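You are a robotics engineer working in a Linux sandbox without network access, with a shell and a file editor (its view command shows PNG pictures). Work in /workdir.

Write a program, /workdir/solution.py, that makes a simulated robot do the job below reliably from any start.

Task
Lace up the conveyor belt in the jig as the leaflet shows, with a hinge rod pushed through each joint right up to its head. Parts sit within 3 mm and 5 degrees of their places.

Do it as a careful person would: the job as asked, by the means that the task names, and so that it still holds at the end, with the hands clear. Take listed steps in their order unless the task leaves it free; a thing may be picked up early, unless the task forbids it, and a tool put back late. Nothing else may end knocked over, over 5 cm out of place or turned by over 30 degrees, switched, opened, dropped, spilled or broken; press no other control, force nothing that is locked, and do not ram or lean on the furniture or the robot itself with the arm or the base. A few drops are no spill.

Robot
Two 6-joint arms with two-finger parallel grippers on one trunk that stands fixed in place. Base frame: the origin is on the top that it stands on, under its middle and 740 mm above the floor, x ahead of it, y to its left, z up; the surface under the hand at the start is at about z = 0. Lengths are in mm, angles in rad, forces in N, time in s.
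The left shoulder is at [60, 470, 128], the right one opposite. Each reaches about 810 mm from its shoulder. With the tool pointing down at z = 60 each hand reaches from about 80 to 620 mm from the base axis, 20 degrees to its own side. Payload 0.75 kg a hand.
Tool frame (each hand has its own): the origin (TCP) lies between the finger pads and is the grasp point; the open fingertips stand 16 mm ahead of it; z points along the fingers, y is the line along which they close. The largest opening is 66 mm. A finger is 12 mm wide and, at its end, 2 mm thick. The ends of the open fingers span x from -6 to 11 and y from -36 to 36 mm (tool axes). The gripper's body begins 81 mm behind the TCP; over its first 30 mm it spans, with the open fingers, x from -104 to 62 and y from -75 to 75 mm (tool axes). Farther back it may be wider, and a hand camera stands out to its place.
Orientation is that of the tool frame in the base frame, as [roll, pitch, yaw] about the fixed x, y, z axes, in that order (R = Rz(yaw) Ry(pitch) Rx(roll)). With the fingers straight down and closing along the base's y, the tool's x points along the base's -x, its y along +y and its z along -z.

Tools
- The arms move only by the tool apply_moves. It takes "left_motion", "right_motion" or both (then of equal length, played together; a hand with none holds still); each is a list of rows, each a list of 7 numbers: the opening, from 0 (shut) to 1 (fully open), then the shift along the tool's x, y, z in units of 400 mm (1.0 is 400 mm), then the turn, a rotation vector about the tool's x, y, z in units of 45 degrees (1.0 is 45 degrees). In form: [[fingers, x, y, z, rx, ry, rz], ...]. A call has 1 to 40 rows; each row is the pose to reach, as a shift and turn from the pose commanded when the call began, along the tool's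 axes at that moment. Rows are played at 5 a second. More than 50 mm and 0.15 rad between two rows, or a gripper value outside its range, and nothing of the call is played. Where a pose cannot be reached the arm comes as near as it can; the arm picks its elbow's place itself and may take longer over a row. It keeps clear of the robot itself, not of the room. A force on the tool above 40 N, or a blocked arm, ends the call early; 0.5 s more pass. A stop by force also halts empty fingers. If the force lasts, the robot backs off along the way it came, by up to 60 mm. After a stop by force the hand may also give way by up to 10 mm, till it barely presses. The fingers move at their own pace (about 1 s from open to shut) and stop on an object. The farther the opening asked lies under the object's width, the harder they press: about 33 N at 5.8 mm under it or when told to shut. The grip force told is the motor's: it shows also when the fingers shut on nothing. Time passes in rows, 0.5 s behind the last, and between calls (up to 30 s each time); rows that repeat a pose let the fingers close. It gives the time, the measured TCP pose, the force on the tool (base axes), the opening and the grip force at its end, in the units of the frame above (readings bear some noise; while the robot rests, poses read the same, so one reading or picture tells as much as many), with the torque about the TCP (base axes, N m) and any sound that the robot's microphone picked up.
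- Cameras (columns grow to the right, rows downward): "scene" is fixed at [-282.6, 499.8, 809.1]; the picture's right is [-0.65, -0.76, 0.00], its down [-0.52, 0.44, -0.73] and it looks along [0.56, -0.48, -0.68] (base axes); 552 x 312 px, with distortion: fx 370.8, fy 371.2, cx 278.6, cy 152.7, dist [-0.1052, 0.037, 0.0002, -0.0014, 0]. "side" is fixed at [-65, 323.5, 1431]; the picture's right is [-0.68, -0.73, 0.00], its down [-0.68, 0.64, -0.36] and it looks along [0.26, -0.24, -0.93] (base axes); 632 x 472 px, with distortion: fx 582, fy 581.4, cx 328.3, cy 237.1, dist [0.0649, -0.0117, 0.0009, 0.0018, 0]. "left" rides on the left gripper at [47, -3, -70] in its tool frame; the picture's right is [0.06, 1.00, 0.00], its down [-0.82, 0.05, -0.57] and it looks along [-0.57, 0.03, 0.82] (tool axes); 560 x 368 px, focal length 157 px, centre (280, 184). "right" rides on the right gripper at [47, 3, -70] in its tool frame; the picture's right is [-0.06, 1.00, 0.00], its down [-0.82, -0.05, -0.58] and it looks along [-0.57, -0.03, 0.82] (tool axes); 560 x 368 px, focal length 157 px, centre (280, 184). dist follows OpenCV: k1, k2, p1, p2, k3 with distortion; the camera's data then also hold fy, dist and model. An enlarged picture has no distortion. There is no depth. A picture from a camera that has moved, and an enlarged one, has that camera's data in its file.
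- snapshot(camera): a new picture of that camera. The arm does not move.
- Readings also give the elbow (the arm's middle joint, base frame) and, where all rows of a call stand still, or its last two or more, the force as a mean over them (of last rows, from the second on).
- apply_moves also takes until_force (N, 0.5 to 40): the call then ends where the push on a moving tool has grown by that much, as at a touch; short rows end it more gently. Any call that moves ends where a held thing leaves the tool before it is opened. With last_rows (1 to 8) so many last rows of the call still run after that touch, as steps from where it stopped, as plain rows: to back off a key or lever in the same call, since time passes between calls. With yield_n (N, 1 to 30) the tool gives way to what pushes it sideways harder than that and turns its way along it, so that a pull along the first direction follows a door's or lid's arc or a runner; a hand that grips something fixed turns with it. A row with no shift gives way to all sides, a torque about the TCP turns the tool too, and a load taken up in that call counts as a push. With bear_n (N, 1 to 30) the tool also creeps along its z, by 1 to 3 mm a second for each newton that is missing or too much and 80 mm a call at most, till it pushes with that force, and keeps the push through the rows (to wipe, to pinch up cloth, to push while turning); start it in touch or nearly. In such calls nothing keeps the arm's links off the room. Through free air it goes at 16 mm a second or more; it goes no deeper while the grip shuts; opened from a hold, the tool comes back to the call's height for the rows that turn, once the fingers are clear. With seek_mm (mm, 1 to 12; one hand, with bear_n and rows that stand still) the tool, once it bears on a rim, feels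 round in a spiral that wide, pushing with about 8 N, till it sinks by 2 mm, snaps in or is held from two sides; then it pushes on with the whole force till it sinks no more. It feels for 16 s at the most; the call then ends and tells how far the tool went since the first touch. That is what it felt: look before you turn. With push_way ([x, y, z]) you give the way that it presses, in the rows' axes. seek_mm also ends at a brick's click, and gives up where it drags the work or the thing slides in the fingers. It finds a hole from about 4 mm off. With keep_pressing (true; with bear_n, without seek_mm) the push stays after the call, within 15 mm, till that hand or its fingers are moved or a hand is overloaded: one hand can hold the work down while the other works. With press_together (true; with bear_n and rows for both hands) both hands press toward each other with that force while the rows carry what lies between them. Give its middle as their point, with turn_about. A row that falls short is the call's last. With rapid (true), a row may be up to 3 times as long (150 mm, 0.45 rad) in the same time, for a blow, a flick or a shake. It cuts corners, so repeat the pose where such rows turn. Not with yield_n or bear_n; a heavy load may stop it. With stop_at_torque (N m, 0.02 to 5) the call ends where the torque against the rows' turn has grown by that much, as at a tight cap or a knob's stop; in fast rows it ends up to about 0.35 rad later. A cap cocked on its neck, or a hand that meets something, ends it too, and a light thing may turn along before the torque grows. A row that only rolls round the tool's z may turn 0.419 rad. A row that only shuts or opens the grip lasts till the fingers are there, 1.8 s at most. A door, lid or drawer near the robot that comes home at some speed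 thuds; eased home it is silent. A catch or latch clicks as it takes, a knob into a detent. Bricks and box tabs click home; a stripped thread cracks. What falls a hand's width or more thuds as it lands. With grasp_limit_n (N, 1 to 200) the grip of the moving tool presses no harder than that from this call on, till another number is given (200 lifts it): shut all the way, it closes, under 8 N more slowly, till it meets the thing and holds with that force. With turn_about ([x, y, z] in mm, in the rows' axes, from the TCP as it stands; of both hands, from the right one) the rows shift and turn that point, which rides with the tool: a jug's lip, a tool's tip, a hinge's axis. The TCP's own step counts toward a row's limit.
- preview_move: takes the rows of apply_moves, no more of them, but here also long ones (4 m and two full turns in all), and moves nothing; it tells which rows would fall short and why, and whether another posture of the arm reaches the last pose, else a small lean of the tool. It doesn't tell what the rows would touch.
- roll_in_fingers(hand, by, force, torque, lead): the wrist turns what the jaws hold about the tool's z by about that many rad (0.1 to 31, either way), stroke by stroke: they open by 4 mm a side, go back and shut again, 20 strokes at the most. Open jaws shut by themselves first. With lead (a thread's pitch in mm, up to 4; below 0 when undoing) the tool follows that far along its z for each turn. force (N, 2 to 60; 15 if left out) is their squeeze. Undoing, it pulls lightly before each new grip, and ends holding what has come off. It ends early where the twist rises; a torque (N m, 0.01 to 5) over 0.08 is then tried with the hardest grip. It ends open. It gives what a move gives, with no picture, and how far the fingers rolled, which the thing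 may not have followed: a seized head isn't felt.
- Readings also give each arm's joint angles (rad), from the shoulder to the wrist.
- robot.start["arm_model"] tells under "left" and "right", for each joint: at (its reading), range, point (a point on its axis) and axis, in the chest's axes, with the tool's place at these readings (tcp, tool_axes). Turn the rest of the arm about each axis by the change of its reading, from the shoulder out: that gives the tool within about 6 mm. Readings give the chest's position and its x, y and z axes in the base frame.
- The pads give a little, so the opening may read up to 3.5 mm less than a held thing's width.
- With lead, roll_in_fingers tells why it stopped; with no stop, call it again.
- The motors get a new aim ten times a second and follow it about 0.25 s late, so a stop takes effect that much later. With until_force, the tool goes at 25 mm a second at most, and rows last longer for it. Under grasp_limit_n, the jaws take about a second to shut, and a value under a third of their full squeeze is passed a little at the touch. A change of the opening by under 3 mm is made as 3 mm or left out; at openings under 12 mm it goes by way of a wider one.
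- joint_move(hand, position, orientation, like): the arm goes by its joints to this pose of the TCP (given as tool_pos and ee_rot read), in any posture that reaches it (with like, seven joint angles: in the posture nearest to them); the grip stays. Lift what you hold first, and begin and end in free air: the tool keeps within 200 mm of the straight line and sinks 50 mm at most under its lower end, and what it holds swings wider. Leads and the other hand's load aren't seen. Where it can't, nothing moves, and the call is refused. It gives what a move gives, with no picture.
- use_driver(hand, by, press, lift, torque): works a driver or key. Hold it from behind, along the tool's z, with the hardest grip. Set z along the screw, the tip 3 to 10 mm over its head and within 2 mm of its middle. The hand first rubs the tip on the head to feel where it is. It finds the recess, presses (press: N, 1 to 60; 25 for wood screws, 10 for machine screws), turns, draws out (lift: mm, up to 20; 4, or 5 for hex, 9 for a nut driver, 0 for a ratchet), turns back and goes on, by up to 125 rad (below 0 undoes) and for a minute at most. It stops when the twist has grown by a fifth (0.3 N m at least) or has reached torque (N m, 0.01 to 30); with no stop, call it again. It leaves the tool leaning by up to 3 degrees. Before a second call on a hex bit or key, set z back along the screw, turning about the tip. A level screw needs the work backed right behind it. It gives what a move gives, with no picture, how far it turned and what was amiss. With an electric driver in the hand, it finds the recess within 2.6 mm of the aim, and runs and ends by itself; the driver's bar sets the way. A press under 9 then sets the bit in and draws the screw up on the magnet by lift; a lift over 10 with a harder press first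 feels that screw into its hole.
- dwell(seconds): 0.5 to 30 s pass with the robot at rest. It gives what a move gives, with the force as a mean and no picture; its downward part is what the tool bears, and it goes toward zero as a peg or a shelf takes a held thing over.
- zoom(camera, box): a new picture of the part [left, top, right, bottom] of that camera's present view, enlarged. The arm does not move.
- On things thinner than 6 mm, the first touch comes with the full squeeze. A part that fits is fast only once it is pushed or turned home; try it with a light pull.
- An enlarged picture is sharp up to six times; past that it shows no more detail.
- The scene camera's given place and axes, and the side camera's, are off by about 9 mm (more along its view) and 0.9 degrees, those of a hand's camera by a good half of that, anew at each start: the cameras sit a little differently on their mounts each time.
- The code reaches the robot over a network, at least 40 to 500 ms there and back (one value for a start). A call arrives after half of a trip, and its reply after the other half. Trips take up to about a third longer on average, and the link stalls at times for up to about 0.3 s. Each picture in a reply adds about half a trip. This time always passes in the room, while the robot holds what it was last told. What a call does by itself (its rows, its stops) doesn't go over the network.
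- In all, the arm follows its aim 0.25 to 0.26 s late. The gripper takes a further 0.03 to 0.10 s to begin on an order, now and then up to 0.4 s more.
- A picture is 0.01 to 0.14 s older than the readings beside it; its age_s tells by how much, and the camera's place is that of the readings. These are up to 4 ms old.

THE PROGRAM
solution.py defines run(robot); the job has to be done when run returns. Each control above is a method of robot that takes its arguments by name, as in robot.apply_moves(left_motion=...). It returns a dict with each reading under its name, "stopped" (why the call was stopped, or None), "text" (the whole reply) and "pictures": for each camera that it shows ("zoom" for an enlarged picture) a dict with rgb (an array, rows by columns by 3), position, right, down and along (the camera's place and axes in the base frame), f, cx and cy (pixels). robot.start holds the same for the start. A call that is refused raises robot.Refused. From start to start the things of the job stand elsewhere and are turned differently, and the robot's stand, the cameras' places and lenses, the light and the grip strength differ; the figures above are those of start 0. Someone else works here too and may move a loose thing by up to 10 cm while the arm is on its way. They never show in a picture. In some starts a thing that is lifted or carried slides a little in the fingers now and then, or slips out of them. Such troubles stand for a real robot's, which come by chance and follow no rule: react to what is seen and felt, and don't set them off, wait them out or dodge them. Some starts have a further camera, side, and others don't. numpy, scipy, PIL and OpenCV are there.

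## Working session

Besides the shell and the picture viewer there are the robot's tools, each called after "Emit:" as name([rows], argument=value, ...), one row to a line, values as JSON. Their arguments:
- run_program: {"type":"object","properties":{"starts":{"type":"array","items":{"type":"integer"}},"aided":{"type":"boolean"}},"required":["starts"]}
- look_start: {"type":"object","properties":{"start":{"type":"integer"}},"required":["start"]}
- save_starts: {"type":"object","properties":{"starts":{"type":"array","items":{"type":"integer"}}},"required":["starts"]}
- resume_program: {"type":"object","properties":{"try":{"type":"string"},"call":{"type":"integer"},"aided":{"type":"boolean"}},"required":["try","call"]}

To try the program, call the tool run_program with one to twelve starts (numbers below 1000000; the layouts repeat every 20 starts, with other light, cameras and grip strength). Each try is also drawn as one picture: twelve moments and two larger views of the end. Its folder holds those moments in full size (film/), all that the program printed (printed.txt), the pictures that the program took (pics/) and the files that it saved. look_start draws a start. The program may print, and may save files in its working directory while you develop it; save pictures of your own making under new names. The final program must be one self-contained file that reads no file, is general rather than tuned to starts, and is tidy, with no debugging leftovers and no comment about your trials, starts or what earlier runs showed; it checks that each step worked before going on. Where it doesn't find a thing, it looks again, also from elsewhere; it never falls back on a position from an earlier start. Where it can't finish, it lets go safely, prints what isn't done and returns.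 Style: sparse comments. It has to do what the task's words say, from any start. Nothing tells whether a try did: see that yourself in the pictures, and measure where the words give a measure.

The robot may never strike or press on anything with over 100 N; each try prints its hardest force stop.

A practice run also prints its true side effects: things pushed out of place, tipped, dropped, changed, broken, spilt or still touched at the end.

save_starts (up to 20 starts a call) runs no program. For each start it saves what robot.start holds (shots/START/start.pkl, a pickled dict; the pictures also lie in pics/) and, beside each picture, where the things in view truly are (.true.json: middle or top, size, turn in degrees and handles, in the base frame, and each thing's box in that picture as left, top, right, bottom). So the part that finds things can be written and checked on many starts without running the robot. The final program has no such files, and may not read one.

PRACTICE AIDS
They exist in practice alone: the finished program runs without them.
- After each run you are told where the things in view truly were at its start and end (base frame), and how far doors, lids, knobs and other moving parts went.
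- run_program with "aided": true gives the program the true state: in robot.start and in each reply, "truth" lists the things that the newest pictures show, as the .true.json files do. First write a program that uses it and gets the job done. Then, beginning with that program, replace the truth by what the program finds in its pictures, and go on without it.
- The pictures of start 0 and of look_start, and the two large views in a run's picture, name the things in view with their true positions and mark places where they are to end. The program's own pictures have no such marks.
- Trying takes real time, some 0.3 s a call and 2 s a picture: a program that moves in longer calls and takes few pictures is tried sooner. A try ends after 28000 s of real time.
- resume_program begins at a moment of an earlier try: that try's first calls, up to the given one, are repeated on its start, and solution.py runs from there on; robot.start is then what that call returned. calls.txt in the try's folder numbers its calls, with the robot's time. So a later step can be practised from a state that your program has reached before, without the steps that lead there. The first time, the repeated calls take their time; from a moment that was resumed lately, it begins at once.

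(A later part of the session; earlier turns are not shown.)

```bash
cd /workdir && cat src/c_map.py
```

```text
# ---------------------------------------------------------------- the map

LYING = {"blue": spread((40, 40, 0.3), (0.003, 0.003, 0.2)), "white": spread((30, 30, 0.3), (0.001, 0.004, 0.1))}
FALLEN = {"blue": spread(8, 0.12), "white": spread((15, 15, 10), (0.001, 0.1, 0.1))}
JOINT_OFFSET = np.array([.025, .04, .04, .06, .06, .05])
JOINT_DRIFT = np.array([.005, .009, .009, .010, .010, .010])


def ridges(white, cell):
    brush = cv2.getStructuringElement(cv2.MORPH_ELLIPSE, (int(7.5 / cell) * 2 + 1,) * 2)
    return np.clip(cv2.morphologyEx(np.log(cv2.blur(white, (3, 3)) + 10), cv2.MORPH_TOPHAT, brush) / 0.15, 0, 1)


def resting(kind, roll, pitch=0.0):
    """The pose of a module that is rolled about its length and touches the ground."""
    T = turn(0, pitch) @ turn(1, roll) @ shift(z=-THICK / 2)
    return shift(z=-apply(T, np.vstack(SHAPES[kind]))[:, 2].min()) @ T


class Thing:
    def __init__(self, kind, block=None, fallen=False):
        self.kind, self.block, self.fallen, self.base = kind, block, fallen, np.eye(4)
        self.slot, self.fin, self.seen, self.pinned = None, 0.0, None, False
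        self.colour, self.middle = ("white", [ROD_LENGTH / 2, 0, 0]) if kind == "rod" else ("blue", [0, 0, THICK / 2])

    @property
    def parts(self):
        return SHAPES[self.kind]

    @property
    def hull(self):
        """A flat module is given room for a fin until it has been seen to have none."""
        return HULLS["flight" if self.kind == "flat" and self.slot is None and self.fin > -10 else self.kind]


class Map:
    """A Kalman filter over the things' poses and the errors of the arms' joint readings."""

    def __init__(self):
        self.x, self.P = np.zeros(0), np.zeros((0, 0))
        self.things, self.jig, self.falls = [], None, []

    def block(self, variances):
        n = len(self.x)
        self.x, self.P = np.r_[self.x, np.zeros(len(variances))], np.pad(self.P, (0, len(variances)))
        self.P[n:, n:] = np.diag(variances)
        return np.arange(n, len(self.x))

    def put(self, thing, T, S, beside=None):
        """Sets a thing's pose; beside another thing, it shares that one's error."""
        b = thing.block
        thing.base, self.x[b], self.P[b], self.P[:, b] = T, 0, 0, 0
        if beside:
            A = inv(self.pose(beside)) @ T
            J = np.transpose([twist(inv(A) @ step(e) @ A) for e in 1e-5 * np.eye(6)]) / 1e-5
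            self.P[b] = J @ self.P[beside.block]
            self.P[:, b] = self.P[:, beside.block] @ J.T
        self.loosen(thing, S)

    def loosen(self, thing, S):
        self.P[np.ix_(thing.block, thing.block)] += S

    def drift(self, block, travel):
        keep = np.exp(-0.02 - travel / 1.5)
        self.x[block] *= keep
        self.P[block] *= keep
        self.P[:, block] *= keep
        self.P[block, block] += JOINT_DRIFT ** 2 * (1 - keep ** 2)

    def pose(self, thing):
        return thing.base @ step(self.x[thing.block])

    def middle(self, thing):
        return apply(self.pose(thing), thing.middle)

    def camera(self, view):
        return view.arm.tool(view.q) @ view.arm.mount

    def relative(self, view, thing):
        return inv(self.camera(view)) @ self.pose(thing)

    def floor_at(self, p):
        x, y, _ = apply(inv(self.pose(self.jig)), p) if self.jig else (np.inf, 0, 0)
        return PLATE_Z if -237 < x < 55 and -82 < y < 88 else 0.0

    def on_jig(self, thing):
        return any(p[2] > PLATE_Z - 4 and self.floor_at(p) for p in apply(self.pose(thing), thing.hull[0][::3]))

    def near_fall(self, p):
        return any(norm(p[:2] - place[:2]) < 200 for place in self.falls)

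    # ------------------------------------------------------------ room

    def terrain(self, skip=None):
        """Boxes that stand on the table and cover what lies on it, each with the base frame in its own."""
        boxes = []
        for thing in self.things:
            if thing is not skip:
                T = self.pose(thing)
                level = inv(flat(T[0, 3], T[1, 3], 0, yaw_of(T) if thing.kind == "rod" else heading_of(T)))
                for points in (apply(level @ T, part) for part in thing.hull):
                    boxes.append((level, np.r_[points.min(0)[:2], -30], points.max(0)))
        if self.jig:
            J = inv(self.pose(self.jig))
            boxes += [(J, [-237, 76.5, -60], [55, 89, 15]), (J, [0, -72, -60], [55, 72, 23])]
            if skip is None or apply(self.pose(skip), skip.hull[0])[:, 2].min() < PLATE_Z - 4:
                boxes.append((J, [-237, -82, -60], [55, 89, 1]))
        return boxes

    def backdrop_gap(self, points):
        """Room before the leaflet and the wall. Their places are only known roughly, so it counts for less."""
        if not self.jig:
            return np.inf
        points = apply(inv(self.pose(self.jig)), points)
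        leaflet = box_gap(apply(inv(shift(55, 0, -PLATE_Z) @ turn(1, 0.47)), points), [0, -350, 0], [200, 195, 300])
        return 8 + 0.3 * min(leaflet, 250 - points[:, 0].max())

    def gap(self, points, terrain):
        return min(self.backdrop_gap(points), body_gap(points) + 8,
                   *(box_gap(apply(frame, points), low, high) for frame, low, high in terrain))

    @staticmethod
    def rise(points, terrain, floor):
        """How far points have to be lifted to pass over everything."""
        lifts = [0.0, floor - points[:, 2].min()]
        for frame, low, high in terrain:
            local = apply(frame, points)
            over = np.all((local > np.subtract(low, 16)) & (local < np.add(high, 16)), axis=1)
            lifts.append(high[2] + 13 - local[over, 2].min(initial=np.inf))
        return max(lifts)

    # ------------------------------------------------------------ measuring

    def linearise(self, view, thing):
        M, H = self.relative(view, thing), np.zeros((6, len(self.x)))
        back = inv(M)
        for i in np.r_[view.arm.offset, thing.block]:
            self.x[i] += 1e-5
            H[:, i] = twist(back @ self.relative(view, thing)) / 1e-5
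            self.x[i] -= 1e-5
        H[:, view.arm.wander] = H[:, view.arm.offset]
        return M, H

    def blocked(self, view, thing, T):
        """What may hide the outline of a thing at T, or has its colour."""
        mask, eye = view.hidden.copy(), inv(self.camera(view))
        for other in self.things:
            if other is not thing and other.kind != "rod" and not (thing.fallen and thing.kind == "rod"):
                view.paint(eye @ self.pose(other), other.parts, mask)
            if other.pinned:
                view.paint(eye @ self.pose(other) @ BORE, [barrel((-HEAD - 1, 5.5), (0, 5.5))], mask)
        if thing.kind == "end":
            view.paint(eye @ T, [CLAMP] + FENCE, mask)
        elif self.jig and not (thing.fallen and apply(T, thing.hull[0])[:, 2].max() > PLATE_Z + 3):
            view.paint(eye @ self.pose(self.jig), [CLAMP] + FENCE + PLATE * bool(T[2, 3] < PLATE_Z - 3), mask)
        return cv2.dilate(mask, np.ones((3, 3)))

    def measure(self, view, thing, start=None):
        M, H = self.linearise(view, thing)
        view.floor = spread(0.1 + 0.001 * norm(M[:3, 3]), 0.003)
        S = H @ self.P @ H.T + view.floor
        blocked = self.blocked(view, thing, self.pose(thing))
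        reach = np.clip(2.5 * np.sqrt(np.trace(S[:3, :3])) * view.f[0] / norm(M[:3, 3]) / np.sqrt(view.scale), 5, 10)
        reaches = (5, 4, 3, 2) if start is not None else (reach, reach, 4, 3, 2)
        return Fit(view, lambda M: view.outline(M, thing.parts, blocked), thing.colour, M, S, start, reaches)

    def fuse(self, view, thing, fit):
        soften = inv(np.eye(6) + fit.A @ view.floor)
        A, g, x0 = soften @ fit.A, soften @ fit.g, self.x.copy()
        for _ in range(3):
            M, H = self.linearise(view, thing)
            gain = self.P @ H.T @ inv(np.eye(6) + A @ H @ self.P @ H.T)
            self.x = x0 + gain @ (g - A @ (twist(inv(fit.M) @ M) + H @ (x0 - self.x)))
        self.P -= gain @ A @ H @ self.P
        self.P = (self.P + self.P.T) / 2
        thing.seen = view
        if thing.kind in ("flat", "flight") and thing.slot is None:
            self.tell_kind(view, thing, fit.M)

    def sight_bore(self, view, module):
        """Takes the mouth of a module's bore as a measurement across the line of sight."""
        M = self.relative(view, module)
        found = view.mouth(M @ BORE)
        if found is None:
            return False
        M = M @ BORE @ shift(0, *found) @ inv(BORE)
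        across = np.linalg.svd([inv(M)[:3, 3] - BORE[:3, 3]])[2][1:]
        J = np.c_[across, np.cross(BORE[:3, 3], across)] / 0.3
        view.floor = spread(0.1, 0.001)
        self.fuse(view, module, SimpleNamespace(M=M, A=J.T @ J, g=np.zeros(6)))
        MARKS.append(view.pixels(apply(M @ BORE, barrel((0, 3.6)))))  #D
        return True

    def protrusion(self, view, module):
        """How far the head of the rod in a module's bore stands off; None if no head shows there."""
        M, head = self.relative(view, module) @ BORE @ shift(-HEAD), SHAPES["rod"][:1]
        gaps = np.arange(-3, 60, 0.5)
        candidates = np.array([M @ shift(-gap) for gap in gaps])
        start = candidates[view.best_of(candidates, view.outline(M @ shift(-15), head, view.blank()), "white", 3)]
        fit = Fit(view, lambda M: view.outline(M, head, view.hidden), "white", start, spread((2, 1, 0.3), 0.01))
        FITS.append((view, fit)); say('head', f'{fit.share:.2f} n {fit.count:.0f}', twist(inv(M) @ fit.M)[:3])  #D
        return -(inv(M) @ fit.M)[0, 3] if fit.share > 0.5 else None

    def tell_kind(self, view, thing, M):
        body = cv2.dilate(view.paint(M, SHAPES["flat"]), np.ones((4, 4))) | self.blocked(view, thing, self.pose(thing))
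        fin = (view.paint(M, [FIN]) > 0) & (body == 0)
        thing.fin += np.clip(np.sum(np.where(view.blue[fin] > BLUE, 1, -1)) / view.scale ** 2, -100, 100)
        if abs(thing.fin) > 10:
            thing.kind = "flight" if thing.fin > 0 else "flat"

    def exposed(self, view, thing, M=None):
        """The share of a thing's points that lie in the picture and not behind the fingers."""
        points = apply(self.relative(view, thing) if M is None else M, np.vstack(thing.parts))
        uv = view.pixels(points)
        u, v = uv[view.inside(uv) & (points[:, 2] > 5)].astype(int).T
        return np.sum(view.hidden[v, u] == 0) / len(points)

    def track(self, view, thing):
        if self.exposed(view, thing) < 0.25 or norm(self.relative(view, thing)[:3, 3]) > 520:
            return
        fit = self.measure(view, thing)
        if fit.share and not (fit.share > 0.75 and fit.surprise < 5):
            start = self.match(view, thing, self.pose(thing), 22, np.radians([-6, -3, 0, 3, 6]))[1]
            fit = self.measure(view, thing, inv(self.camera(view)) @ start)
        if fit.share > 0.62 and fit.count > 10 and fit.surprise < 6:
            self.fuse(view, thing, fit)

    # ------------------------------------------------------------ finding

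    def match(self, view, thing, T, radius, turns):
        """Template search over places near T, in the picture as laid flat on the plane of the thing."""
        C, cell, middle = self.camera(view), 1.0 if thing.kind == "rod" else 2.5, apply(T, thing.middle)
        half, margin, z = int(100 / cell), int(radius / cell), middle[2]
        where = view.ground(inv(C), middle, half + margin, cell, z)
        if thing.kind == "rod":
            evidence = 2 * ridges(sample(view.white, where), cell) - 1
        else:
            evidence = np.clip((sample(view.blue, where) - BLUE) * 6, -1, 1)
        taken = view.hidden if thing.kind == "end" else self.blocked(view, thing, T)
        evidence *= sample(1 - taken.astype(np.float32), where, cv2.BORDER_CONSTANT)
        best = (-1.0, T)
        for angle in turns:
            turned = shift(*middle) @ turn(2, angle) @ shift(*-middle) @ T
            shape = np.zeros((2 * half + 1, 2 * half + 1), np.float32)
            for part, value in [(p, 1) for p in thing.parts] + [(CLAMP, 0)] * (thing.kind == "end"):
                rays = apply(turned, part) - C[:3, 3]
                cast = C[:2, 3] + rays[:, :2] * (z - C[2, 3]) / np.minimum(rays[:, 2:], -1)
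                corners = np.round(((cast - middle[:2]) / cell + half) * 16).astype(np.int32)
                cv2.fillConvexPoly(shape, cv2.convexHull(corners), value, shift=4)
            template = (1.5 * shape - 0.5 * cv2.dilate(shape, np.ones((7, 7)))) / max(shape.sum(), 1) ** 0.5
            _, score, _, (i, j) = cv2.minMaxLoc(cv2.matchTemplate(evidence, template, cv2.TM_CCORR))
            if score > best[0]:
                best = (score, shift((i - margin) * cell, (j - margin) * cell) @ turned)
        return best

    def adopt(self, view, kind, T, fallen=False):
        """Takes a thing at T into the map if the picture bears it out."""
        thing = Thing(kind, self.block(np.zeros(6)), fallen)
        self.put(thing, T, (FALLEN if fallen else LYING)[thing.colour])
        fit = self.measure(view, thing, self.relative(view, thing))
        if (fit.share < 0.75 or fit.count < (12 if kind == "end" else 20) or fit.surprise > 5
                or self.exposed(view, thing, fit.M) < 0.6):
            self.x, self.P = self.x[:-6], self.P[:-6, :-6]
            return False
        self.fuse(view, thing, fit)
        self.things = [t for t in self.things if t.slot is not None or t.colour != thing.colour or t.seen is view
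                       or norm(self.middle(t) - self.middle(thing)) > (18 if kind == "rod" else 40)]
        self.things.append(thing)
        if kind == "end":
            self.jig, thing.slot = thing, 0
        return True

    def fresh_patch(self, view, tried):
        """The nearest blue patch that nothing in the map explains: its pixels, place and area."""
        C, known, patches = self.camera(view), view.hidden | tried, []
        for thing in self.things:
            if thing.kind != "rod" and (thing.seen is view or thing.slot is not None):
                view.paint(self.relative(view, thing), thing.parts, known)
        fresh = (view.blue > BLUE) & (cv2.dilate(known, np.ones((7, 7))) == 0)
        count, labels, stats, centres = cv2.connectedComponentsWithStats(fresh.astype(np.uint8))
        for k in range(1, count):
            ray = C[:3, :3] @ np.r_[(centres[k] - view.centre) / view.f, 1]
            depth = (10 - C[2, 3]) / min(ray[2], -1e-3)
            p = C[:3, 3] + depth * ray
            area = stats[k, cv2.CC_STAT_AREA] * (depth / view.f[0]) ** 2
            if area > 1000 and -ray[2] > 0.6 * norm(ray) and -100 < p[0] < 720 and abs(p[1]) < 600:
                patches.append((depth * norm(ray), k, p, area))
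        if patches:
            _, k, p, area = min(patches)
            return labels == k, p, area

    def discover_modules(self, view):
        tried = view.blank()
        for _ in range(10):
            patch = self.fresh_patch(view, tried)
            if patch is None:
                return
            pixels, p, area = patch
            options = []
            for kind in ("flat", "flight") + ("end",) * (self.jig is None):
                turns = np.radians(np.arange(-40, 41, 5) if kind == "end" else np.arange(0, 180, 7.5))
                T = flat(p[0], p[1], PLATE_Z if kind == "end" else self.floor_at(p), 0)
                options.append((*self.match(view, Thing(kind), T, 50 if area < 12000 else 110, turns), kind))
            options.sort(key=lambda o: -o[0])
            if self.near_fall(p):
                found = self.adopt(view, *self.fallen_module(view, options[0][1]), fallen=True)
            else:
                found = any(self.adopt(view, kind, T) for _, T, kind in options[:2])
            if not found:
                tried[pixels] = 1

    def fallen_module(self, view, level):
        """The kind and pose of a module near a level guess, which may lean, stand on edge or lie on its back."""
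        C, options, fits = self.camera(view), [], []
        turns = np.radians([a + b for a in (0, 180) for b in (-14, -7, 0, 7, 14)])
        for kind, roll, pitch in product(("flat", "flight"), np.radians(np.arange(0, 181, 30)), (0, 0.24, -0.24)):
            if kind == "flat" or roll < 2.2:
                thing = Thing(kind, fallen=True)
                options.append((*self.match(view, thing, level @ resting(kind, roll, pitch), 40, turns), thing))
        for _, T, thing in sorted(options, key=lambda o: -o[0])[:10]:
            blocked = self.blocked(view, thing, T)
            fit = Fit(view, lambda M: view.outline(M, thing.parts, blocked), "blue", inv(C) @ T, spread(12, 0.2),
                      reaches=(8, 6, 4, 3, 2))
            fits.append((fit.count * fit.share ** 3, thing.kind, C @ fit.M))
            say('   fallen', thing.kind, desc(T).round(), desc(C @ fit.M).round(), f'{_:.1f} {fit.share:.2f} {fit.count:.0f}')  #D
        return max(fits, key=lambda f: f[0])[1:]

    def discover_rods(self, view):
        C, half, cell = self.camera(view), 170, 1.5
        middle = C[:3, 3] + 0.25 * (C[2, 3] - RACK_Z) * C[:3, 2]
        where = view.ground(inv(C), middle, half, cell, RACK_Z)
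        known = view.hidden.copy()
        for thing in self.things:
            if thing.kind == "rod" and thing.seen is view:
                view.paint(self.relative(view, thing), thing.parts, known)
        free = sample(1 - cv2.dilate(known, np.ones((5, 5))).astype(np.float32), where, cv2.BORDER_CONSTANT)
        evidence = ridges(sample(view.white, where), cell) * free
        score, angles = np.zeros_like(evidence), np.zeros_like(evidence)
        for angle in np.arange(0, 180, 2.0):
            warp = cv2.getRotationMatrix2D((half, half), angle, 1)
            level = cv2.warpAffine(evidence, warp, evidence.shape)
            line, longer = (cv2.blur(level, (n, 3), borderType=cv2.BORDER_CONSTANT) for n in (101, 131))
            line -= 0.6 * (131 * longer - 101 * line) / 30 + (np.roll(line, 6, 0) + np.roll(line, -6, 0)) / 2
            line = cv2.warpAffine(line, warp, evidence.shape, flags=cv2.INTER_LINEAR | cv2.WARP_INVERSE_MAP)
            angles[line > score], score = angle, np.maximum(score, line)
        found = []
        while score.max() > 0.45 and len(found) < 8:
            at = np.array(cv2.minMaxLoc(score)[3])
            angle = np.radians(angles[at[1], at[0]])
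            found.append(view.rod_along(inv(C) @ flat(*middle[:2] + (at - half) * cell, RACK_Z, angle)))
            ends = at + np.outer([80, -80], [np.cos(angle), np.sin(angle)])
            cv2.line(score, *map(tuple, ends.astype(int).tolist()), 0, 14)
        for ends in (ends for ends in found if ends is not None):
            C = self.camera(view)
            rays = ends @ C[:3, :3].T
            rays *= (RACK_Z - C[2, 3]) / rays[:, 2:]
            fallen = self.near_fall(C[:3, 3] + rays.mean(0))
            head, tip = C[:3, 3] + rays * (ROD_LENGTH / norm(rays[1] - rays[0]) if fallen else 1)
            T = flat(*(head + tip) / 2, np.arctan2(*(tip - head)[1::-1])) @ shift(-ROD_LENGTH / 2)
            self.adopt(view, "rod", T, fallen)
```

```bash
cd /workdir && cat src/b_view.py src/z_debug.py
```

```text
# ---------------------------------------------------------------- pictures

BLUE = 0.42


class View:
    """One hand picture. Poses named M are those of a thing in the camera's frame."""

    def __init__(self, picture, scale=1.0):
        rgb = picture["rgb"].astype(np.float32)
        self.size = rgb.shape[:2]
        self.f = np.array([picture["f"], picture.get("fy") or picture["f"]])
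        self.centre = np.array([picture["cx"], picture["cy"]]) - 0.5
        self.scale = scale
        self.light = rgb.mean(2)
        red, blue = rgb[..., 0] + 10, rgb[..., 2] + 10
        hue = np.log(blue / red)
        grey = hue[(abs(hue - 0.05) < 0.3) & (self.light > 70)]
        cast = np.float32(np.median(grey) if grey.size > 500 else 0.08)
        self.blue, self.tint = hue - cast, blue - red * np.exp(cast)
        self.white = self.light * np.exp(-1.5 * np.clip(self.blue, -0.15, 0.5))
        self.hidden = self.blank()

    def blank(self):
        return np.zeros(self.size, np.uint8)

    def pixels(self, points):
        return points[..., :2] / np.maximum(points[..., 2:], 2) * self.f + self.centre

    def paint(self, M, parts, mask=None):
        mask = self.blank() if mask is None else mask
        for part in parts:
            points = apply(M, part)
            if points[:, 2].max() > 5:
                corners = np.round(self.pixels(points) * 16).astype(np.int32)
                cv2.fillConvexPoly(mask, cv2.convexHull(corners), 1, shift=4)
        return mask

    def inside(self, uv, border=4):
        return np.all((uv > border) & (uv < np.array(self.size[::-1]) - 1 - border), axis=-1)

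    def ground(self, M, middle, half, cell, z):
        """Pixels of a square grid on a level plane; M is the base frame in the camera's."""
        y, x = np.mgrid[-half:half + 1, -half:half + 1] * cell
        points = apply(M, np.dstack([x + middle[0], y + middle[1], np.full(x.shape, z)]))
        return np.where(points[..., 2:] > 5, self.pixels(points), -10)

    def rod_along(self, M):
        """The head and the tip of a rod that lies along the x axis of M, or None. Both ends have to show."""
        x, y = np.mgrid[-130:131, -9:9.1:0.5]
        for _ in range(3):
            where = self.pixels(apply(M, np.dstack([x, y, 0 * x])))
            patch = np.log(ndimage.uniform_filter1d(sample(self.white, where), 3, axis=0) + 10)
            patch -= np.maximum(patch[:, :4].mean(1), patch[:, -4:].mean(1))[:, None]
            mass = np.maximum(patch - 0.03, 0)[70:-70] + 1e-6
            slope, offset = np.polyfit(x[70:-70, 0], (mass * y[0]).sum(1) / mass.sum(1), 1, w=mass.sum(1) ** 0.5)
            M = M @ flat(0, offset, 0, slope)
        total = np.cumsum(np.clip(patch[:, 15:22].mean(1) / 0.1, 0, 1) - 0.5)
        _, first, last = max((total[i + n] - total[i], i + 1, i + n + 1) for n in range(135, 181) for i in range(260 - n))
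        shown = sample(1 - self.hidden.astype(np.float32), where, cv2.BORDER_CONSTANT)[:, 18] > 0.5
        if first < 8 or last > 252 or not (shown[first - 5:first + 12].all() and shown[last - 12:last + 5].all()):
            return None
        bulk = np.maximum(patch, 0).sum(1)
        heads = [bulk[i - 3:i + 4].max() / max(patch[j - 3:j + 4, 15:22].mean(), 0.05)
                 for i, j in ((first + 3, first + 11), (last - 3, last - 11))]
        if max(heads) < 1.2 * min(heads):
            return None
        ends = apply(M, [[first - 130.5, 0, 0], [last - 130.5, 0, 0]])
        return ends if heads[0] > heads[1] else ends[::-1]

    def outline(self, M, parts, blocked):
        """Points on the visible silhouette: in the thing's frame, with their outward normals in the picture."""
        points, normals, weights, gap = [np.zeros((0, 3))], [np.zeros((0, 2))], [np.zeros(0)], 3 * self.scale
        for part in parts:
            seen = apply(M, part)
            if seen[:, 2].min() < 5:
                continue
            uv = self.pixels(seen)
            a = cv2.convexHull(uv.astype(np.float32), returnPoints=False)[:, 0]
            b = np.roll(a, -1)
            length = norm(uv[b] - uv[a], axis=1) + 1e-9
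            count = np.minimum(length / gap + 1, 120).astype(int)
            k = np.repeat(np.arange(len(a)), count)
            t = ((np.arange(len(k)) - (np.cumsum(count) - count)[k] + 0.5) / count[k])[:, None]
            points.append(part[a[k]] * (1 - t) + part[b[k]] * t)
            normals.append((uv[b] - uv[a])[k, ::-1] * [1, -1] / length[k, None])
            weights.append(np.minimum(length / count / gap, 1)[k])
        points, normals, weights = (np.concatenate(v) for v in (points, normals, weights))
        uv, along = self.pixels(apply(M, points)), normals[:, ::-1] * [1, -1]
        keep = self.inside(uv) & (weights > 0.1)
        own = self.paint(M, parts) | blocked
        for mask, offset in ((blocked, -2 * normals), (own, 2 * normals), (own, 2.5 * normals + 1.5 * along),
                             (own, 2.5 * normals - 1.5 * along)):
            u, v = np.round(np.where(keep[:, None], uv + offset, 0)).astype(int).T
            keep &= mask[v, u] == 0
        return points[keep], normals[keep], weights[keep]

    def best_of(self, candidates, outline, colour, depth):
        """Which of many poses has the most contrast across the outline."""
        points, normals, weights = outline
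        uv = self.pixels(points @ candidates[:, :3, :3].transpose(0, 2, 1) + candidates[:, None, :3, 3])
        image, full = (self.blue, 0.4) if colour == "blue" else (np.log(self.white + 10), 0.25)
        contrast = np.clip((sample(image, uv - depth * normals) - sample(image, uv + depth * normals)) / full, -1, 1)
        shown = sample(1 - self.hidden.astype(np.float32), uv + depth * normals, cv2.BORDER_CONSTANT)
        return np.argmax((contrast * shown) @ weights)

    def mouth(self, M):
        """Where a dark hole lies in the blue face through the origin of M, as y and z; or None."""
        y, z = np.mgrid[-72:73, -72:73] / 4
        where = self.pixels(apply(M, np.dstack([0 * y, y, z])))
        shown = sample(1 - self.hidden.astype(np.float32), where, cv2.BORDER_CONSTANT)
        radius, shade = np.hypot(y, z)[42:-42, 42:-42], np.log(sample(self.light, where) + 10)

        def mean(image, low, high):
            kernel = ((radius >= low) & (radius < high)).astype(np.float32)
            total, count = (cv2.matchTemplate(v, kernel, cv2.TM_CCORR) for v in (image * shown, shown))
            return np.where(count > 0.5 * kernel.sum(), total / (count + 1e-6), np.nan)

        depth = np.nan_to_num(mean(shade, 3.8, 6.5) - mean(shade, 0, 3.5)) * (mean(sample(self.blue, where), 3.8, 7) > BLUE)
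        i, j = np.unravel_index(depth.argmax(), depth.shape)
        say('mouth', f'{depth.max():.2f}', y[i + 30, 0], z[0, j + 30])  #D
        return (y[i + 30, 0], z[0, j + 30]) if depth.max() > 0.25 else None

    def edges(self, uv, normals, reach, colour):
        """How far along each normal the thing's edge lies; NaN where none is found."""
        t = np.arange(-reach - 3, reach + 3.01, 0.5)
        where = uv[:, None] + normals[:, None] * t[:, None]
        if colour == "blue":
            signal, blue = sample(self.tint, where), sample(self.blue, where)
            valid = (blue[:, :-12] > BLUE) & (blue[:, 12:] < BLUE) | (blue[:, 3:-9] > BLUE) & (blue[:, 9:-3] < BLUE)
        elif colour == "white":
            signal = sample(self.white, where)
            valid = (signal[:, 3:-9] > 70) & (signal[:, 3:-9] > 1.06 * signal[:, 9:-3])
        else:
            signal = -sample(self.light, where)
            valid = (signal[:, :-12] > -90) & (signal[:, 12:] < 1.5 * signal[:, :-12])
        slope = -ndimage.gaussian_filter1d(signal, 1.4, axis=1, order=1)
        left, mid, right = slope[:, 5:-7], slope[:, 6:-6], slope[:, 7:-5]
        valid &= (mid >= left) & (mid >= right) & (mid > 1)
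        best = np.argmax(valid * np.sqrt(abs(mid)) / (1 + (t[6:-6] / reach) ** 2), axis=1)
        left, mid, right, valid = (v[np.arange(len(uv)), best] for v in (left, mid, right, valid))
        fine = 0.25 * (right - left) / np.maximum(2 * mid - left - right, 1e-6)
        return np.where(valid, t[6 + best] + fine, np.nan)


def sample(image, where, border=cv2.BORDER_REPLICATE):
    where = where.astype(np.float32)
    return cv2.remap(image, where[..., 0], where[..., 1], cv2.INTER_LINEAR, borderMode=border)


class Fit:
    """Moves a pose M so that its outline meets the picture's edges, held back by a prior M0 with covariance S."""

    def __init__(self, view, outline, colour, M0, S, start=None, reaches=(6, 4, 3, 2)):
        self.M, self.share, self.count = M0 if start is None else start, 0.0, 0.0
        prior = np.zeros((7, 7))
        prior[:6, :6], prior[6, 6] = inv(S), (0.8 if colour == "white" else 0.25) ** -2
        swell = 0.0
        for reach in reaches:
            points, normals, weights = outline(self.M)
            if weights.sum() < 8:
                self.share = 0.0
                return
            uv = view.pixels(apply(self.M, points))
            offsets = view.edges(uv, normals, np.ceil(reach * np.sqrt(view.scale)), colour)
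            found = np.isfinite(offsets)
            targets = uv + normals * np.nan_to_num(offsets)[:, None]
            for tolerance in (reach / 3, reach / 4, reach / 5):
                seen = apply(self.M, points)
                error = ((targets - view.pixels(seen)) * normals).sum(1) - swell
                pull = normals * view.f / seen[:, 2:]
                pull = np.c_[pull, -(pull * seen[:, :2]).sum(1) / seen[:, 2]] @ self.M[:3, :3]
                J = np.c_[pull, np.cross(points, pull), np.ones(len(pull))]
                w = found * weights / (1 + (error / tolerance) ** 2 / view.scale) / (0.25 * view.scale)
                A, g = J.T @ (J * w[:, None]), J.T @ (w * error)
                d = solve(A + prior, g + prior @ np.r_[twist(inv(self.M) @ M0), -swell])
                self.M, swell = self.M @ step(d[:6]), swell + d[6]
                g, error = g - A @ d, error - J @ d
        good = found & (abs(error) < 0.8 * np.sqrt(view.scale))
        shadow = (sample(view.light, uv[None] - 2 * normals)[0] < 35) & ~good & (colour == "blue")
        self.count = weights[good].sum()
        self.share = self.count / (weights.sum() - 0.7 * weights[shadow].sum())
        coupling = A[:6, 6] / (A[6, 6] + prior[6, 6])
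        self.A = A[:6, :6] - np.outer(coupling, A[6, :6])
        self.g = g[:6] - coupling * (g[6] - prior[6, 6] * swell)
        change = twist(inv(M0) @ self.M)
        self.surprise = np.sqrt(change @ solve(S, change))
        self.points, self.good, self.swell = points, good, swell


def finger_edges(view, M, width):
    """The fingers' silhouette edges in the tool's frame, like View.outline."""
    points, normals = [], []
    for s in (1, -1):
        for a, b, count, sign in (([8.2, 3, 14], [11.9, 10.5, -4], 14, -1), ([5.4, -.14, 16], [0, -.14, 16], 6, 1),
                                  ([-2.8, .1, 13.6], [-22.9, 5.75, -42], 24, 1)):
            line = (np.linspace(a, b, count) + [0, width / 2, 0]) * [1, s, 1]
            along = np.gradient(view.pixels(apply(M, line)), axis=0) * s * sign
            points.append(line)
            normals.append(along[:, ::-1] * [-1, 1] / norm(along, axis=1)[:, None])
    points, normals = np.vstack(points), np.vstack(normals)
    keep = view.inside(view.pixels(apply(M, points)))
    return points[keep], normals[keep], np.ones(keep.sum())


def camera_mount(view, side, width):
    """The camera's pose in the tool's frame, from where it sees the open fingers."""
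    nominal = np.eye(4)
    nominal[:3, :3] = Rotation.from_euler("xyz", [-35.12, 0, 90 - 3.44 * SIDES[side]], degrees=True).as_matrix()
    nominal[:3, 3] = 47.15, -2.8 * SIDES[side], -70.05
    M0 = inv(nominal)
    points, normals, _ = finger_edges(view, M0, width)
    grid = np.mgrid[-13:13.1:1.3, -13:13.1:1.3, -20:20.1:2.5].reshape(3, -1).T
    uv = view.pixels(apply(M0, points) + grid[:, None])
    shade, across = np.log(view.light + 20), normals * 2 * view.scale
    contrast = np.minimum(sample(shade, uv + across) - sample(shade, uv - across), 0.5).sum(1)
    start = shift(*grid[contrast.argmax()]) @ M0
    fit = Fit(view, lambda M: finger_edges(view, M, width), "dark", start, spread(5, 0.008), reaches=(5, 4, 3, 2))
    return inv(fit.M), fit.share


import pickle, traceback, os
np.set_printoptions(suppress=True, linewidth=200, precision=1)
LOG, SHOTS, FITS, LINES, REPLIES, MARKS = [], [], [], [], [], []
SAVE = True
def say(*a):
    LINES.append(' '.join(str(x) for x in a))
def desc(T): return np.r_[T[:3,3],Rotation.from_matrix(T[:3,:3]).as_euler('xyz',degrees=True)].round(2)
_measure = Map.measure
def measure(self, view, thing, start=None):
    fit = _measure(self, view, thing, start); FITS.append((view, fit))
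    view.__dict__.setdefault('notes', []).append(f"{thing.kind}{thing.slot if thing.slot is not None else ''}{'*' if start is not None else ''}:{fit.share:.2f}/{fit.count:.0f}" + (f"/s{fit.surprise:.1f}" if fit.share else ''))
    return fit
Map.measure = measure
def shown(job, view):
    n = len(SHOTS); im = SHOTS[-1][1]['rgb'][..., ::-1].copy()
    if not hasattr(view, 'told'): say(f'  [{n}] call {len(REPLIES) - 1}', view.arm.side[0], *[x for x in getattr(view, 'notes', []) if '0.00/0' not in x])
    view.told = True
    for m in MARKS: cv2.polylines(im, [np.round(m * 16).astype(np.int32)], True, (0, 255, 255), 1, cv2.LINE_AA, 4)
    MARKS.clear()
    for v, f in FITS:
        if v is view and f.share:
            for u, g in zip(v.pixels(apply(f.M, f.points)), f.good):
                cv2.circle(im, tuple(np.round(u * 16).astype(int).tolist()), 8, (0, 255, 0) if g else (0, 0, 255), -1, cv2.LINE_AA, 4)
    cv2.putText(im, str(n), (5, 360), 0, .7, (0, 255, 255), 2)
    if SAVE: cv2.imwrite(f'v{n:03d}.jpg', im, [cv2.IMWRITE_JPEG_QUALITY, 92])
    FITS[:] = [x for x in FITS if x[0] is view]
    if len(SHOTS) > 1: SHOTS[-2] = None
class Tap:
    def __init__(s, robot): s.r = robot; s.start = robot.start; s.Refused = robot.Refused; REPLIES.append(('start', {}, robot.start))
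    def __getattr__(s, name):
        def call(**kw):
            r = getattr(s.r, name)(**kw); REPLIES.append((name, kw, r))
            if name == 'apply_moves' and (r['stopped'] or 'short' in r['text']): say('STOP', len(REPLIES) - 1, r['stopped'], r['text'][:300])
            return r
        return call
_run = run
def run(robot):
    try: _run(Tap(robot))
    except Exception: say(traceback.format_exc()); print('EXC', traceback.format_exc()[-300:])
    finally:
        open('log.txt', 'w').write('\n'.join(LINES) + '\n'); pickle.dump((REPLIES, LOG), open('rec.pkl', 'wb'))
```

```bash
cd /workdir && cat src/a_geom.py src/d_arm.py
```

```text
"""Laces a modular conveyor belt in its jig, guided by the two hand cameras.

Lengths are in mm. A module's frame has x across it, y along its hinges and z up from its underside.
The jig's frame is that of the clamped belt end. A rod's frame has x from its head's back to its tip.
"""
from functools import lru_cache
from itertools import product
from types import SimpleNamespace

import cv2
import numpy as np
from numpy.linalg import inv, norm, solve
from scipy import ndimage
from scipy.spatial.transform import Rotation

LEAFLET = [("module", 1), ("rod", 1), ("module", 2), ("rod", 2), ("module", 3), ("module", 4), ("module", 5),
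           ("rod", 3), ("rod", 4), ("rod", 5)]
FLIGHT_SLOTS = (1, 4)

PITCH, HALF_LENGTH, THICK, KNUCKLE = 38.0, 75.5, 16.0, 18.0
PLATE_Z, RACK_Z = 28.0, 25.0
ROD_LENGTH, HEAD, ROD_GRIP_AT = 155.0, 5.0, 15.5
FINGER_X, FINGER_Z, OPEN = 2.9, 16.0, 66.0
SIDES = {"left": 1, "right": -1}


# ---------------------------------------------------------------- geometry

def pose(p=(0, 0, 0), r=(0, 0, 0)):
    T = np.eye(4)
    T[:3, :3] = cv2.Rodrigues(np.array(r, float))[0]
    T[:3, 3] = p
    return T


def step(x):
    return pose(x[:3], x[3:])


def twist(T):
    return np.r_[T[:3, 3], Rotation.from_matrix(T[:3, :3]).as_rotvec()]


def shift(x=0.0, y=0.0, z=0.0):
    T = np.eye(4)
    T[:3, 3] = x, y, z
    return T


def turn(axis, angle):
    i, j = (axis + 1) % 3, (axis + 2) % 3
    T = np.eye(4)
    T[i, i] = T[j, j] = np.cos(angle)
    T[j, i] = np.sin(angle)
    T[i, j] = -T[j, i]
    return T


def flat(x, y, z, yaw):
    return shift(x, y, z) @ turn(2, yaw)


def yaw_of(T):
    return np.arctan2(T[1, 0], T[0, 0])


def heading_of(T):
    return np.arctan2(-T[0, 1], T[1, 1])


def wrap(angle):
    return (angle + np.pi) % (2 * np.pi) - np.pi


def apply(T, points):
    return np.asarray(points, float) @ T[:3, :3].T + T[:3, 3]


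def spread(*groups):
    """Covariance from standard deviations: three of position, three of rotation."""
    return np.diag(np.concatenate([np.broadcast_to(g, 3) for g in groups]) ** 2.0)


def fingers_at(x, y, z, heading, lean=0.0):
    """Tool pose with the fingertips' middle at x, y, z. The camera trails the heading; lean tips the wrist back."""
    return flat(x, y, z, heading) @ turn(1, np.pi - lean) @ shift(-FINGER_X, 0, -FINGER_Z)


def forward(q, side):
    return (shift(60, 470 * SIDES[side], 128) @ turn(2, q[0]) @ turn(1, q[1]) @ shift(59.55, 0, 300)
            @ turn(1, q[2] - np.pi / 2) @ shift(300) @ turn(0, q[3]) @ turn(1, q[4]) @ turn(0, q[5])
            @ shift(199.7) @ turn(1, np.pi / 2))


def wrist_of(T, side):
    return T[:3, 3] - 199.7 * T[:3, 2] - [60, 470 * SIDES[side], 128]


def joints(T, side):
    w, upper, bend = wrist_of(T, side), np.hypot(59.55, 300), np.arctan2(59.55, 300)
    elbow = np.arccos(np.clip((w @ w - upper ** 2 - 300 ** 2) / (600 * upper), -1, 1))
    swing = np.arctan2(w[1], w[0])
    shoulder = np.arctan2(norm(w[:2]), w[2]) - np.arctan2(300 * np.sin(elbow), upper + 300 * np.cos(elbow)) - bend
    W = (turn(2, swing) @ turn(1, shoulder + elbow + bend - np.pi / 2)).T @ T @ turn(1, -np.pi / 2)
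    return np.array([swing, shoulder, elbow + bend, np.arctan2(W[1, 0], -W[2, 0]),
                     np.arccos(np.clip(W[0, 0], -1, 1)), np.arctan2(W[0, 1], W[0, 2])])


# ---------------------------------------------------------------- shapes, as lists of convex parts

def box(xs, ys, zs):
    return np.array([[x, y, z] for x in xs for y in ys for z in zs], float)


def lattice(*spans, gap=13.0):
    return box(*(np.linspace(a, b, int((b - a) / gap + 1.99)) for a, b in spans))


def module_parts():
    arc = np.linspace(-np.pi / 2, np.pi / 2, 9)
    profile = np.vstack([np.c_[PITCH / 2 + 8 * np.cos(arc), 8 + 8 * np.sin(arc)], [[9, THICK], [9, 0]]])
    knuckles = [np.array([[s * x, s * (66.5 - PITCH * k + e), z] for e in (-KNUCKLE / 2, KNUCKLE / 2) for x, z in profile])
                for s in (-1, 1) for k in range(4)]
    return [box((-10.5, 10.5), (-HALF_LENGTH, HALF_LENGTH), (0, THICK))] + knuckles


def barrel(*rings):
    around = np.linspace(0, 2 * np.pi, 16, endpoint=False)
    return np.array([[x, r * np.cos(a), r * np.sin(a)] for x, r in rings for a in around])


def finger_parts(width):
    blade = [[7.8, -.2, 16], [7.8, 2.1, 16], [-1.9, -.2, 16], [-1.9, 2.1, 16], [12.2, 11, -5], [14, 20, -22],
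             [-24, 6, -45], [-24, 30, -45]]
    base = [[15, 14, -26], [15, 150, -26], [-24, 6, -45], [-30, 8, -85], [-30, 150, -85]]
    return [(np.array(part) + [0, width / 2, 0]) * [1, s, 1] for part in (blade, base) for s in (1, -1)]


@lru_cache
def hand_points(opening):
    z = np.arange(16, -75, -10.0)

    def along(values):
        return np.interp(-z, (-16, 5, 22, 45, 74), values)

    fingers = [np.c_[along(x), s * (opening / 2 + along(y)), z] for s in (1, -1)
               for x in ((-2, -10, -16, -24, -28), (8, 12, 14, 18, 28)) for y in ((0, 0, 3, 6, 6), (2, 11, 20, 30, 42))]
    return np.vstack(fingers + [PALM])


def post_gap(points, middle, stack):
    """Least distance from points to a stack of upright cylinders, each given by its radius and top."""
    radius, top = np.transpose(stack)
    out, above = norm(points[:, :2] - middle, axis=1)[:, None] - radius, points[:, 2:] - top
    return np.min(np.hypot(np.maximum(out, 0), np.maximum(above, 0)) + np.minimum(np.maximum(out, above), 0))


def box_gap(points, low, high):
    """Least distance from points to a box; below zero inside it."""
    gap = np.maximum(low - points, points - high)
    return np.min(norm(np.maximum(gap, 0), axis=1) + np.minimum(gap.max(1), 0))


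def body_gap(points):
    """Least distance from points to the robot's mast and to the arms' feet."""
    return min(post_gap(points, (0, 0), ((58, 33), (30, 102), (12, 999))),
               *(post_gap(points, (60, 470 * s), ((107, 85), (72, 102), (30, 999))) for s in (1, -1)))


PALM = np.vstack([lattice((-25, 25), (-75, 75), (-81, -81)), lattice((-104, -40), (-23, 23), (-111, -81), gap=16),
                  lattice((38, 62), (-23, 23), (-81, -62), gap=20), box((-35, 35), (-35, 35), (-200, -130))])
FIN = np.vstack([box((-2.5, 2.5), (-57.5, 57.5), (15, 50)), box((-1, 1), (-57.5, 57.5), (52,))])
CLAMP = box((0, 52), (-72, 72), (15.5, 21))
FENCE = [box((x, x + 58), (76.5, 88.5), (-6, 15)) for x in range(-237, 50, 58)]
PLATE = [box((x, x + 58), (-82, 80), (-6, 1.5)) for x in range(-237, 50, 58)]
SHAPES = {"flat": module_parts(), "flight": module_parts() + [FIN], "end": module_parts()[:5],
          "rod": [barrel((0, 4.3), (0.7, 5), (HEAD, 5)), barrel((HEAD, 3), (ROD_LENGTH - 7, 3), (ROD_LENGTH, 1))]}
SLAB = lattice((-27, 27), (-HALF_LENGTH, HALF_LENGTH), (0, THICK), gap=16)
HULLS = {"flat": [SLAB], "flight": [SLAB, lattice((-2.5, 2.5), (-57.5, 57.5), (52, 52))], "end": [SLAB],
         "rod": [lattice((0, ROD_LENGTH), (-4, 4), (-4, 4))]}
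HALF_TURN = turn(2, np.pi)
BORE = flat(-PITCH / 2, -HALF_LENGTH, THICK / 2, np.pi / 2)  # the mouth of a module's free hinge, with x along it


# ---------------------------------------------------------------- the arms

FRICTION_LAG = np.array([4, 9, 6, 2.5, 2, 5]) * 1e-3
REACH = 600.0


class Setback(Exception):
    """A step did not work out; it may be tried again."""


def reported_pose(reply, side):
    T = shift(*reply[side + "_tool_pos"])
    T[:3, :3] = Rotation.from_euler("xyz", reply[side + "_ee_rot"]).as_matrix()
    return T


def reported_camera(picture):
    T = shift(*picture["position"])
    T[:3, :3] = Rotation.from_matrix(np.transpose([picture[k] for k in ("right", "down", "along")])).as_matrix()
    return T


class Arm:
    def __init__(self, robot, world, side):
        self.robot, self.world, self.side = robot, world, side
        self.offset, self.wander = world.block(JOINT_OFFSET ** 2), world.block(JOINT_DRIFT ** 2)
        self.note(robot.start)
        picture = robot.start["pictures"][side]
        self.nominal = inv(reported_pose(robot.start, side)) @ reported_camera(picture)
        self.focal, self.size = picture["f"], picture["rgb"].shape[:2]
        self.mount, self.q_seen = self.nominal, self.q
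        self.command, self.synced = forward(self.q, side), False
        self.sag, self.opening = np.array([0, 0.012, 0, 0, 0, 0]), OPEN
        self.held = self.hold = self.origin = None
        self.gripped, self.failures = 0.0, 0

    def note(self, reply):
        self.q, self.width = joints(reported_pose(reply, self.side), self.side), reply[self.side + "_grip_width"]

    def misreading(self):
        return self.world.x[self.offset] + self.world.x[self.wander]

    def tool(self, q=None):
        """The tool's true pose, as far as the pictures have shown it."""
        return forward((self.q if q is None else q) + self.misreading(), self.side)

    def dropped(self):
        return bool(self.held) and self.width < 0.5 * self.gripped

    def body(self):
        hand = hand_points(round(self.gripped if self.held else self.opening))
        return np.vstack([hand, apply(self.hold, np.vstack(HULLS[self.held.kind]))]) if self.held else hand

    def slack(self, T):
        """How far a pose is from the arm's limits and from the robot's own body, roughly in mm."""
        q, wrist = joints(T, self.side) - self.misreading() - self.sag, wrist_of(T, self.side)
        forearm = np.outer(np.linspace(0.5, 1, 12), wrist[:2]) + [60, 470 * SIDES[self.side]]
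        return min(REACH - norm(wrist), norm(wrist[:2]) - 110, norm(forearm, axis=1).min() - 55,
                   200 * min(1.19 - q[1], 3.0 - q[2], 2.14 - q[4], q[4] - 0.3, 2.97 - abs(q[5])),
                   body_gap(apply(forward(q, self.side), hand_points(36))) - 2)

    def between(self, A, B, pace):
        """Poses from A to B, turning the way round that the last joint allows."""
        swing = [joints(T, self.side)[0] for T in (A, B)]
        spin = wrap(heading_of(B) - swing[1]) - wrap(heading_of(A) - swing[0]) + swing[1] - swing[0]
        tilt = twist(inv(turn(2, spin) @ A) @ B)[3:]
        count = int(max(norm(B[:3, 3] - A[:3, 3]) / pace, np.hypot(spin, norm(tilt)) / min(0.1, pace / 250 + 0.01))) + 1
        poses = []
        for t in np.arange(1, count + 1) / count:
            T = turn(2, t * spin) @ A @ pose(r=t * tilt)
            T[:3, 3] = (1 - t) * A[:3, 3] + t * B[:3, 3]
            wrist = wrist_of(T, self.side)
            T[:2, 3] -= wrist[:2] * max(0, 1 - np.sqrt(max(REACH ** 2 - wrist[2] ** 2, 1)) / norm(wrist[:2]))
            poses.append(T)
        return poses

    def path(self, poses, pace):
        path = [self.tool()]
        for T in poses:
            path += self.between(path[-1], T, pace)
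        return path

    def play(self, commands):
        for k in range(0, len(commands), 24):
            rows = [[self.opening / OPEN, *twist(inv(self.command) @ T) / np.repeat([400, np.pi / 4], 3)]
                    for T in commands[k:k + 24]]
            reply = self.robot.apply_moves(**{self.side + "_motion": np.array(rows).tolist()})
            self.command = commands[k:k + 24][-1]
            self.note(reply)
            if "left the tool" in reply["text"]:
                self.width = 0.0
            if reply["stopped"] or "short" in reply["text"]:
                self.command, self.synced = forward(self.q, self.side), False
            if self.dropped():
                raise Setback("the part slipped out of the hand")
            if reply["stopped"] or "short" in reply["text"]:
                raise Setback(f"the {self.side} arm was stopped")

    def move(self, *poses, pace=30, learn=0.7):
        """Moves through true poses. The commands lead by the joints' friction lag and allow for their sag."""
        Q = np.array([joints(T, self.side) for T in self.path(poses, pace)]) - self.misreading()
        lead, commands = np.zeros(6), []
        for before, q in zip(Q, Q[1:]):
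            lead = np.clip(lead + (q - before) / 0.0015, -1, 1)
            commands.append(forward(q + lead * FRICTION_LAG - self.sag, self.side))
        self.play(commands + commands[-1:])
        LOG.append(('move', self.side, pace, learn, Q, lead, self.sag.copy(), self.q, self.held is not None))  #D
        self.sag += learn * np.clip(self.q - Q[-1], -0.02, 0.02)
        return self.tool()[:3, 3] - poses[-1][:3, 3]

    def synchronise(self):
        """Rows count from the commanded pose, which only an absolute move makes known exactly."""
        if not self.synced:
            target = forward(self.q - self.sag, self.side)
            angles = Rotation.from_matrix(target[:3, :3]).as_euler("xyz")
            try:
                self.note(self.robot.joint_move(hand=self.side, position=target[:3, 3].tolist(), orientation=angles.tolist()))
                self.command, self.synced = target, True
            except self.robot.Refused:
                pass

    def fingers(self, opening):
        self.opening = opening
        self.play([self.command] * 2)

    def picture(self, around=None, scale=1.0):
        """A picture; enlarged about a point in the tool's frame if one is given."""
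        if around is None:
            picture = self.robot.snapshot(camera=self.side)["pictures"][self.side]
        else:
            p, size = apply(inv(self.mount), around), np.array(self.size[::-1])
            corner = np.clip(p[:2] / p[2] * self.focal + size / 2 - size / scale / 2, 0, size - size / scale)
            picture = self.robot.zoom(camera=self.side, box=np.r_[corner, corner + size / scale].tolist())["pictures"]["zoom"]
        view = View(picture, picture["f"] / self.focal)
        view.arm, view.q = self, joints(reported_camera(picture) @ inv(self.nominal), self.side)
        view.hidden = cv2.dilate(view.paint(inv(self.mount), finger_parts(self.width)), np.ones((3, 3)))
        self.world.drift(self.wander, norm(view.q - self.q_seen))
        self.q_seen = view.q
        SHOTS.append((view, picture))  #D
        return view

    def calibrate(self):
        self.mount, share = camera_mount(self.picture([0, 0, 0], 2.3), self.side, self.width)
        return share > 0.8

    def grasp(self, thing, T, low, high):
        """Shuts the fingers on a thing that lies at T; the width tells whether they have it."""
        self.fingers(0)
        say('width', self.width)  #D
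        if not low < self.width < high:
            self.fingers(high + 10)
            raise Setback("the fingers did not close on the part")
        self.held, self.hold, self.origin, self.gripped = thing, inv(self.tool()) @ T, self.world.pose(thing), self.width
        self.failures = 0
        if thing.kind == "rod":
            self.hold[1, 3] -= apply(self.hold, [ROD_GRIP_AT, 0, 0])[1]
        self.world.things.remove(thing)

    def release(self, opening):
        self.held = None
        self.fingers(opening)

    def check_hold(self, view):
        """Measures where the held thing sits in the hand; it may have slid or swung in the fingers."""
        thing, M0 = self.held, inv(self.mount) @ self.hold
        if thing.kind == "rod":
            S, reaches, hidden, needed = spread((3, 1, 1.5), (0.001, 0.04, 0.012)), (10, 8, 5, 3, 2), view.hidden, 0.3
        else:
            S, reaches, hidden, needed = spread(3, 0.05), (12, 8, 5, 3, 2), view.hidden.copy(), 0.6
            for other in self.world.things:
                if other.kind != "rod":
                    view.paint(self.world.relative(view, other), other.parts, hidden)

        def fitted(M):
            return Fit(view, lambda M: view.outline(M, thing.parts, hidden), thing.colour, M, S, reaches=reaches)

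        fit = fitted(M0)
        if fit.share < 0.8:
            pivot = shift(FINGER_X, 0, FINGER_Z - 4)
            swung = [fitted(inv(self.mount) @ pivot @ turn(1, a) @ inv(pivot) @ self.hold) for a in (-0.45, -0.3, -0.15, 0.15, 0.3, 0.45)]
            fit = max([fit] + [f for f in swung if f.share > fit.share + 0.15], key=lambda f: f.count * f.share)
        say('hold', f'{fit.share:.2f} n {fit.count:.0f}', twist(inv(M0) @ fit.M) * [1, 1, 1, 57, 57, 57], 'w', self.width); FITS.append((view, fit))  #D
        if fit.share < needed:
            raise Setback("the part is not in the hand as it was")
        self.hold = self.mount @ fit.M

    def mask_held(self, view):
        view.hidden = view.hidden | cv2.dilate(view.paint(inv(self.mount) @ self.hold, self.held.parts), np.ones((3, 3)))
```

```bash
cd /workdir && grep -n -B22 -A6 -m2 "SETBACK" runs/019_start4/log.txt | cut -c1-220
```

```text
134-push -5 [ 3.3 -5.8 -1.6] [-3.1, -7.9, 1.0]
135-  [41] call 146 r flat2:0.94/57/s0.4 flight1:1.00/10/s0.2 flat:0.87/111/s0.8 end0:1.00/12/s0.4
136-head 0.95 n 13 [-0.1  0.5  0. ]
137-gap 0.1260376000500294 False
138-grip left [  89.   56.    0.    0.    0. -176.] [9.5, 15] cost 0
139-route [20.3]
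140-route [50.8]
141-  [42] call 149 l flat:0.95/186/s0.6 flat2:0.56/14/s0.9 flat2*:0.59/15/s0.9
142-  [43] call 151 l flat*:0.89/75/s1.0
143-route [30.]
144-   fallen flat [181.  80.   0.   0.   0. 172.] [181.  81.   1.   0.  -2. 173.] 38.1 0.92 83
145-   fallen flat [184. 100.  16. 180.   0.  -8.] [ 183.   99.   18. -180.    2.   -7.] 32.5 0.80 63
146-   fallen flight [181.  80.   0.   0.   0. 172.] [182.  80.  -0.  -0.   3. 173.] 31.0 0.78 83
147-   fallen flat [175.  83.  10.   0.  30.  -8.] [181.  81.   1.  -0.   2.  -7.] 30.1 0.94 85
148-   fallen flight [183.  79.  10.   0.  30. 172.] [182.  80.  -0.  -0.   3. 173.] 29.9 0.79 82
149-   fallen flat [171.  81.  18.  14.   0. 166.] [181.  81.   1.   0.  -2. 173.] 27.3 0.94 85
150-   fallen flat [171.  81.  18. -14.   0. -14.] [181.  81.   1.  -0.   2.  -7.] 27.3 0.94 85
151-   fallen flat [175.  98.  24. 180.  30. 172.] [183.  99.  18. 180.  -2. 173.] 25.9 0.78 61
152-   fallen flat [181.  79.  20.   0.  60. 172.] [178.  81.  21.   3.  68. 176.] 25.9 0.52 49
153-   fallen flat [ 179.   81.   27. -172.   90.    0.] [181.  81.  17.   0.  50. 173.] 25.8 0.54 54
154-  [44] call 154 l flat2:0.95/21/s0.6 flat*:0.92/84/s0.0
155-found flat[181.  81.   1.  -0.   2.  -7.]
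156:SETBACK advance (5,) the part is no longer where it was
157-grip left [181.  81.   1.  -0.   2.  -7.] [9.5, 8] cost 8
158-route [8.]
159-  [45] call 157 l flat:0.93/226/s1.2
160-route [25.5]
161-  [46] call 159 l flat:0.94/210/s2.2
162-route [64.7]
163-  [47] call 161 l flat:0.90/215/s0.6
164-  [48] call 163 l flat:0.88/269/s0.9
165-  [49] call 166 l flat:0.90/346/s1.4
166-pick err [ 0.4  0.4 -1. ] [181.   80.6   0.3   0.    0.5  -7. ]
167-width 17.4
168-hold 0.86 n 345 [ 1.   0.1  0.1 -0.2 -0.6  0.3] w 17.4
169-  [50] call 169 l
170-route [49.8]
171-hold 0.89 n 345 [ 0.  -0.   0.2 -0.  -0.   0. ] w 17.4
172-  [51] call 171 l flat2:0.71/67/s0.8 flat2*:0.70/66/s0.8
173-hover [-27.5  -4.3  27.8   0.5  -0.3  -0.1]
174-hold 0.89 n 351 [-0.1  0.1 -0.1  0.   0.  -0. ] w 17.4
175-  [52] call 173 l
176-hold 0.89 n 354 [ 0.  0.  0. -0. -0.  0.] w 17.4
177-  [53] call 175 l
178:SETBACK advance (5,) the end of the belt cannot be made out
179-route [50.2]
180-hold 0.89 n 340 [ 0.1 -0.1  0.1 -0.   0.   0. ] w 17.4
181-  [54] call 178 l flat2:0.78/78/s1.0
182-hover [-26.3  -3.5  30.3   0.2  -0.2   0.1]
183-hold 0.89 n 356 [-0.1  0.1 -0.1  0.   0.1 -0. ] w 17.4
184-  [55] call 180 l
```

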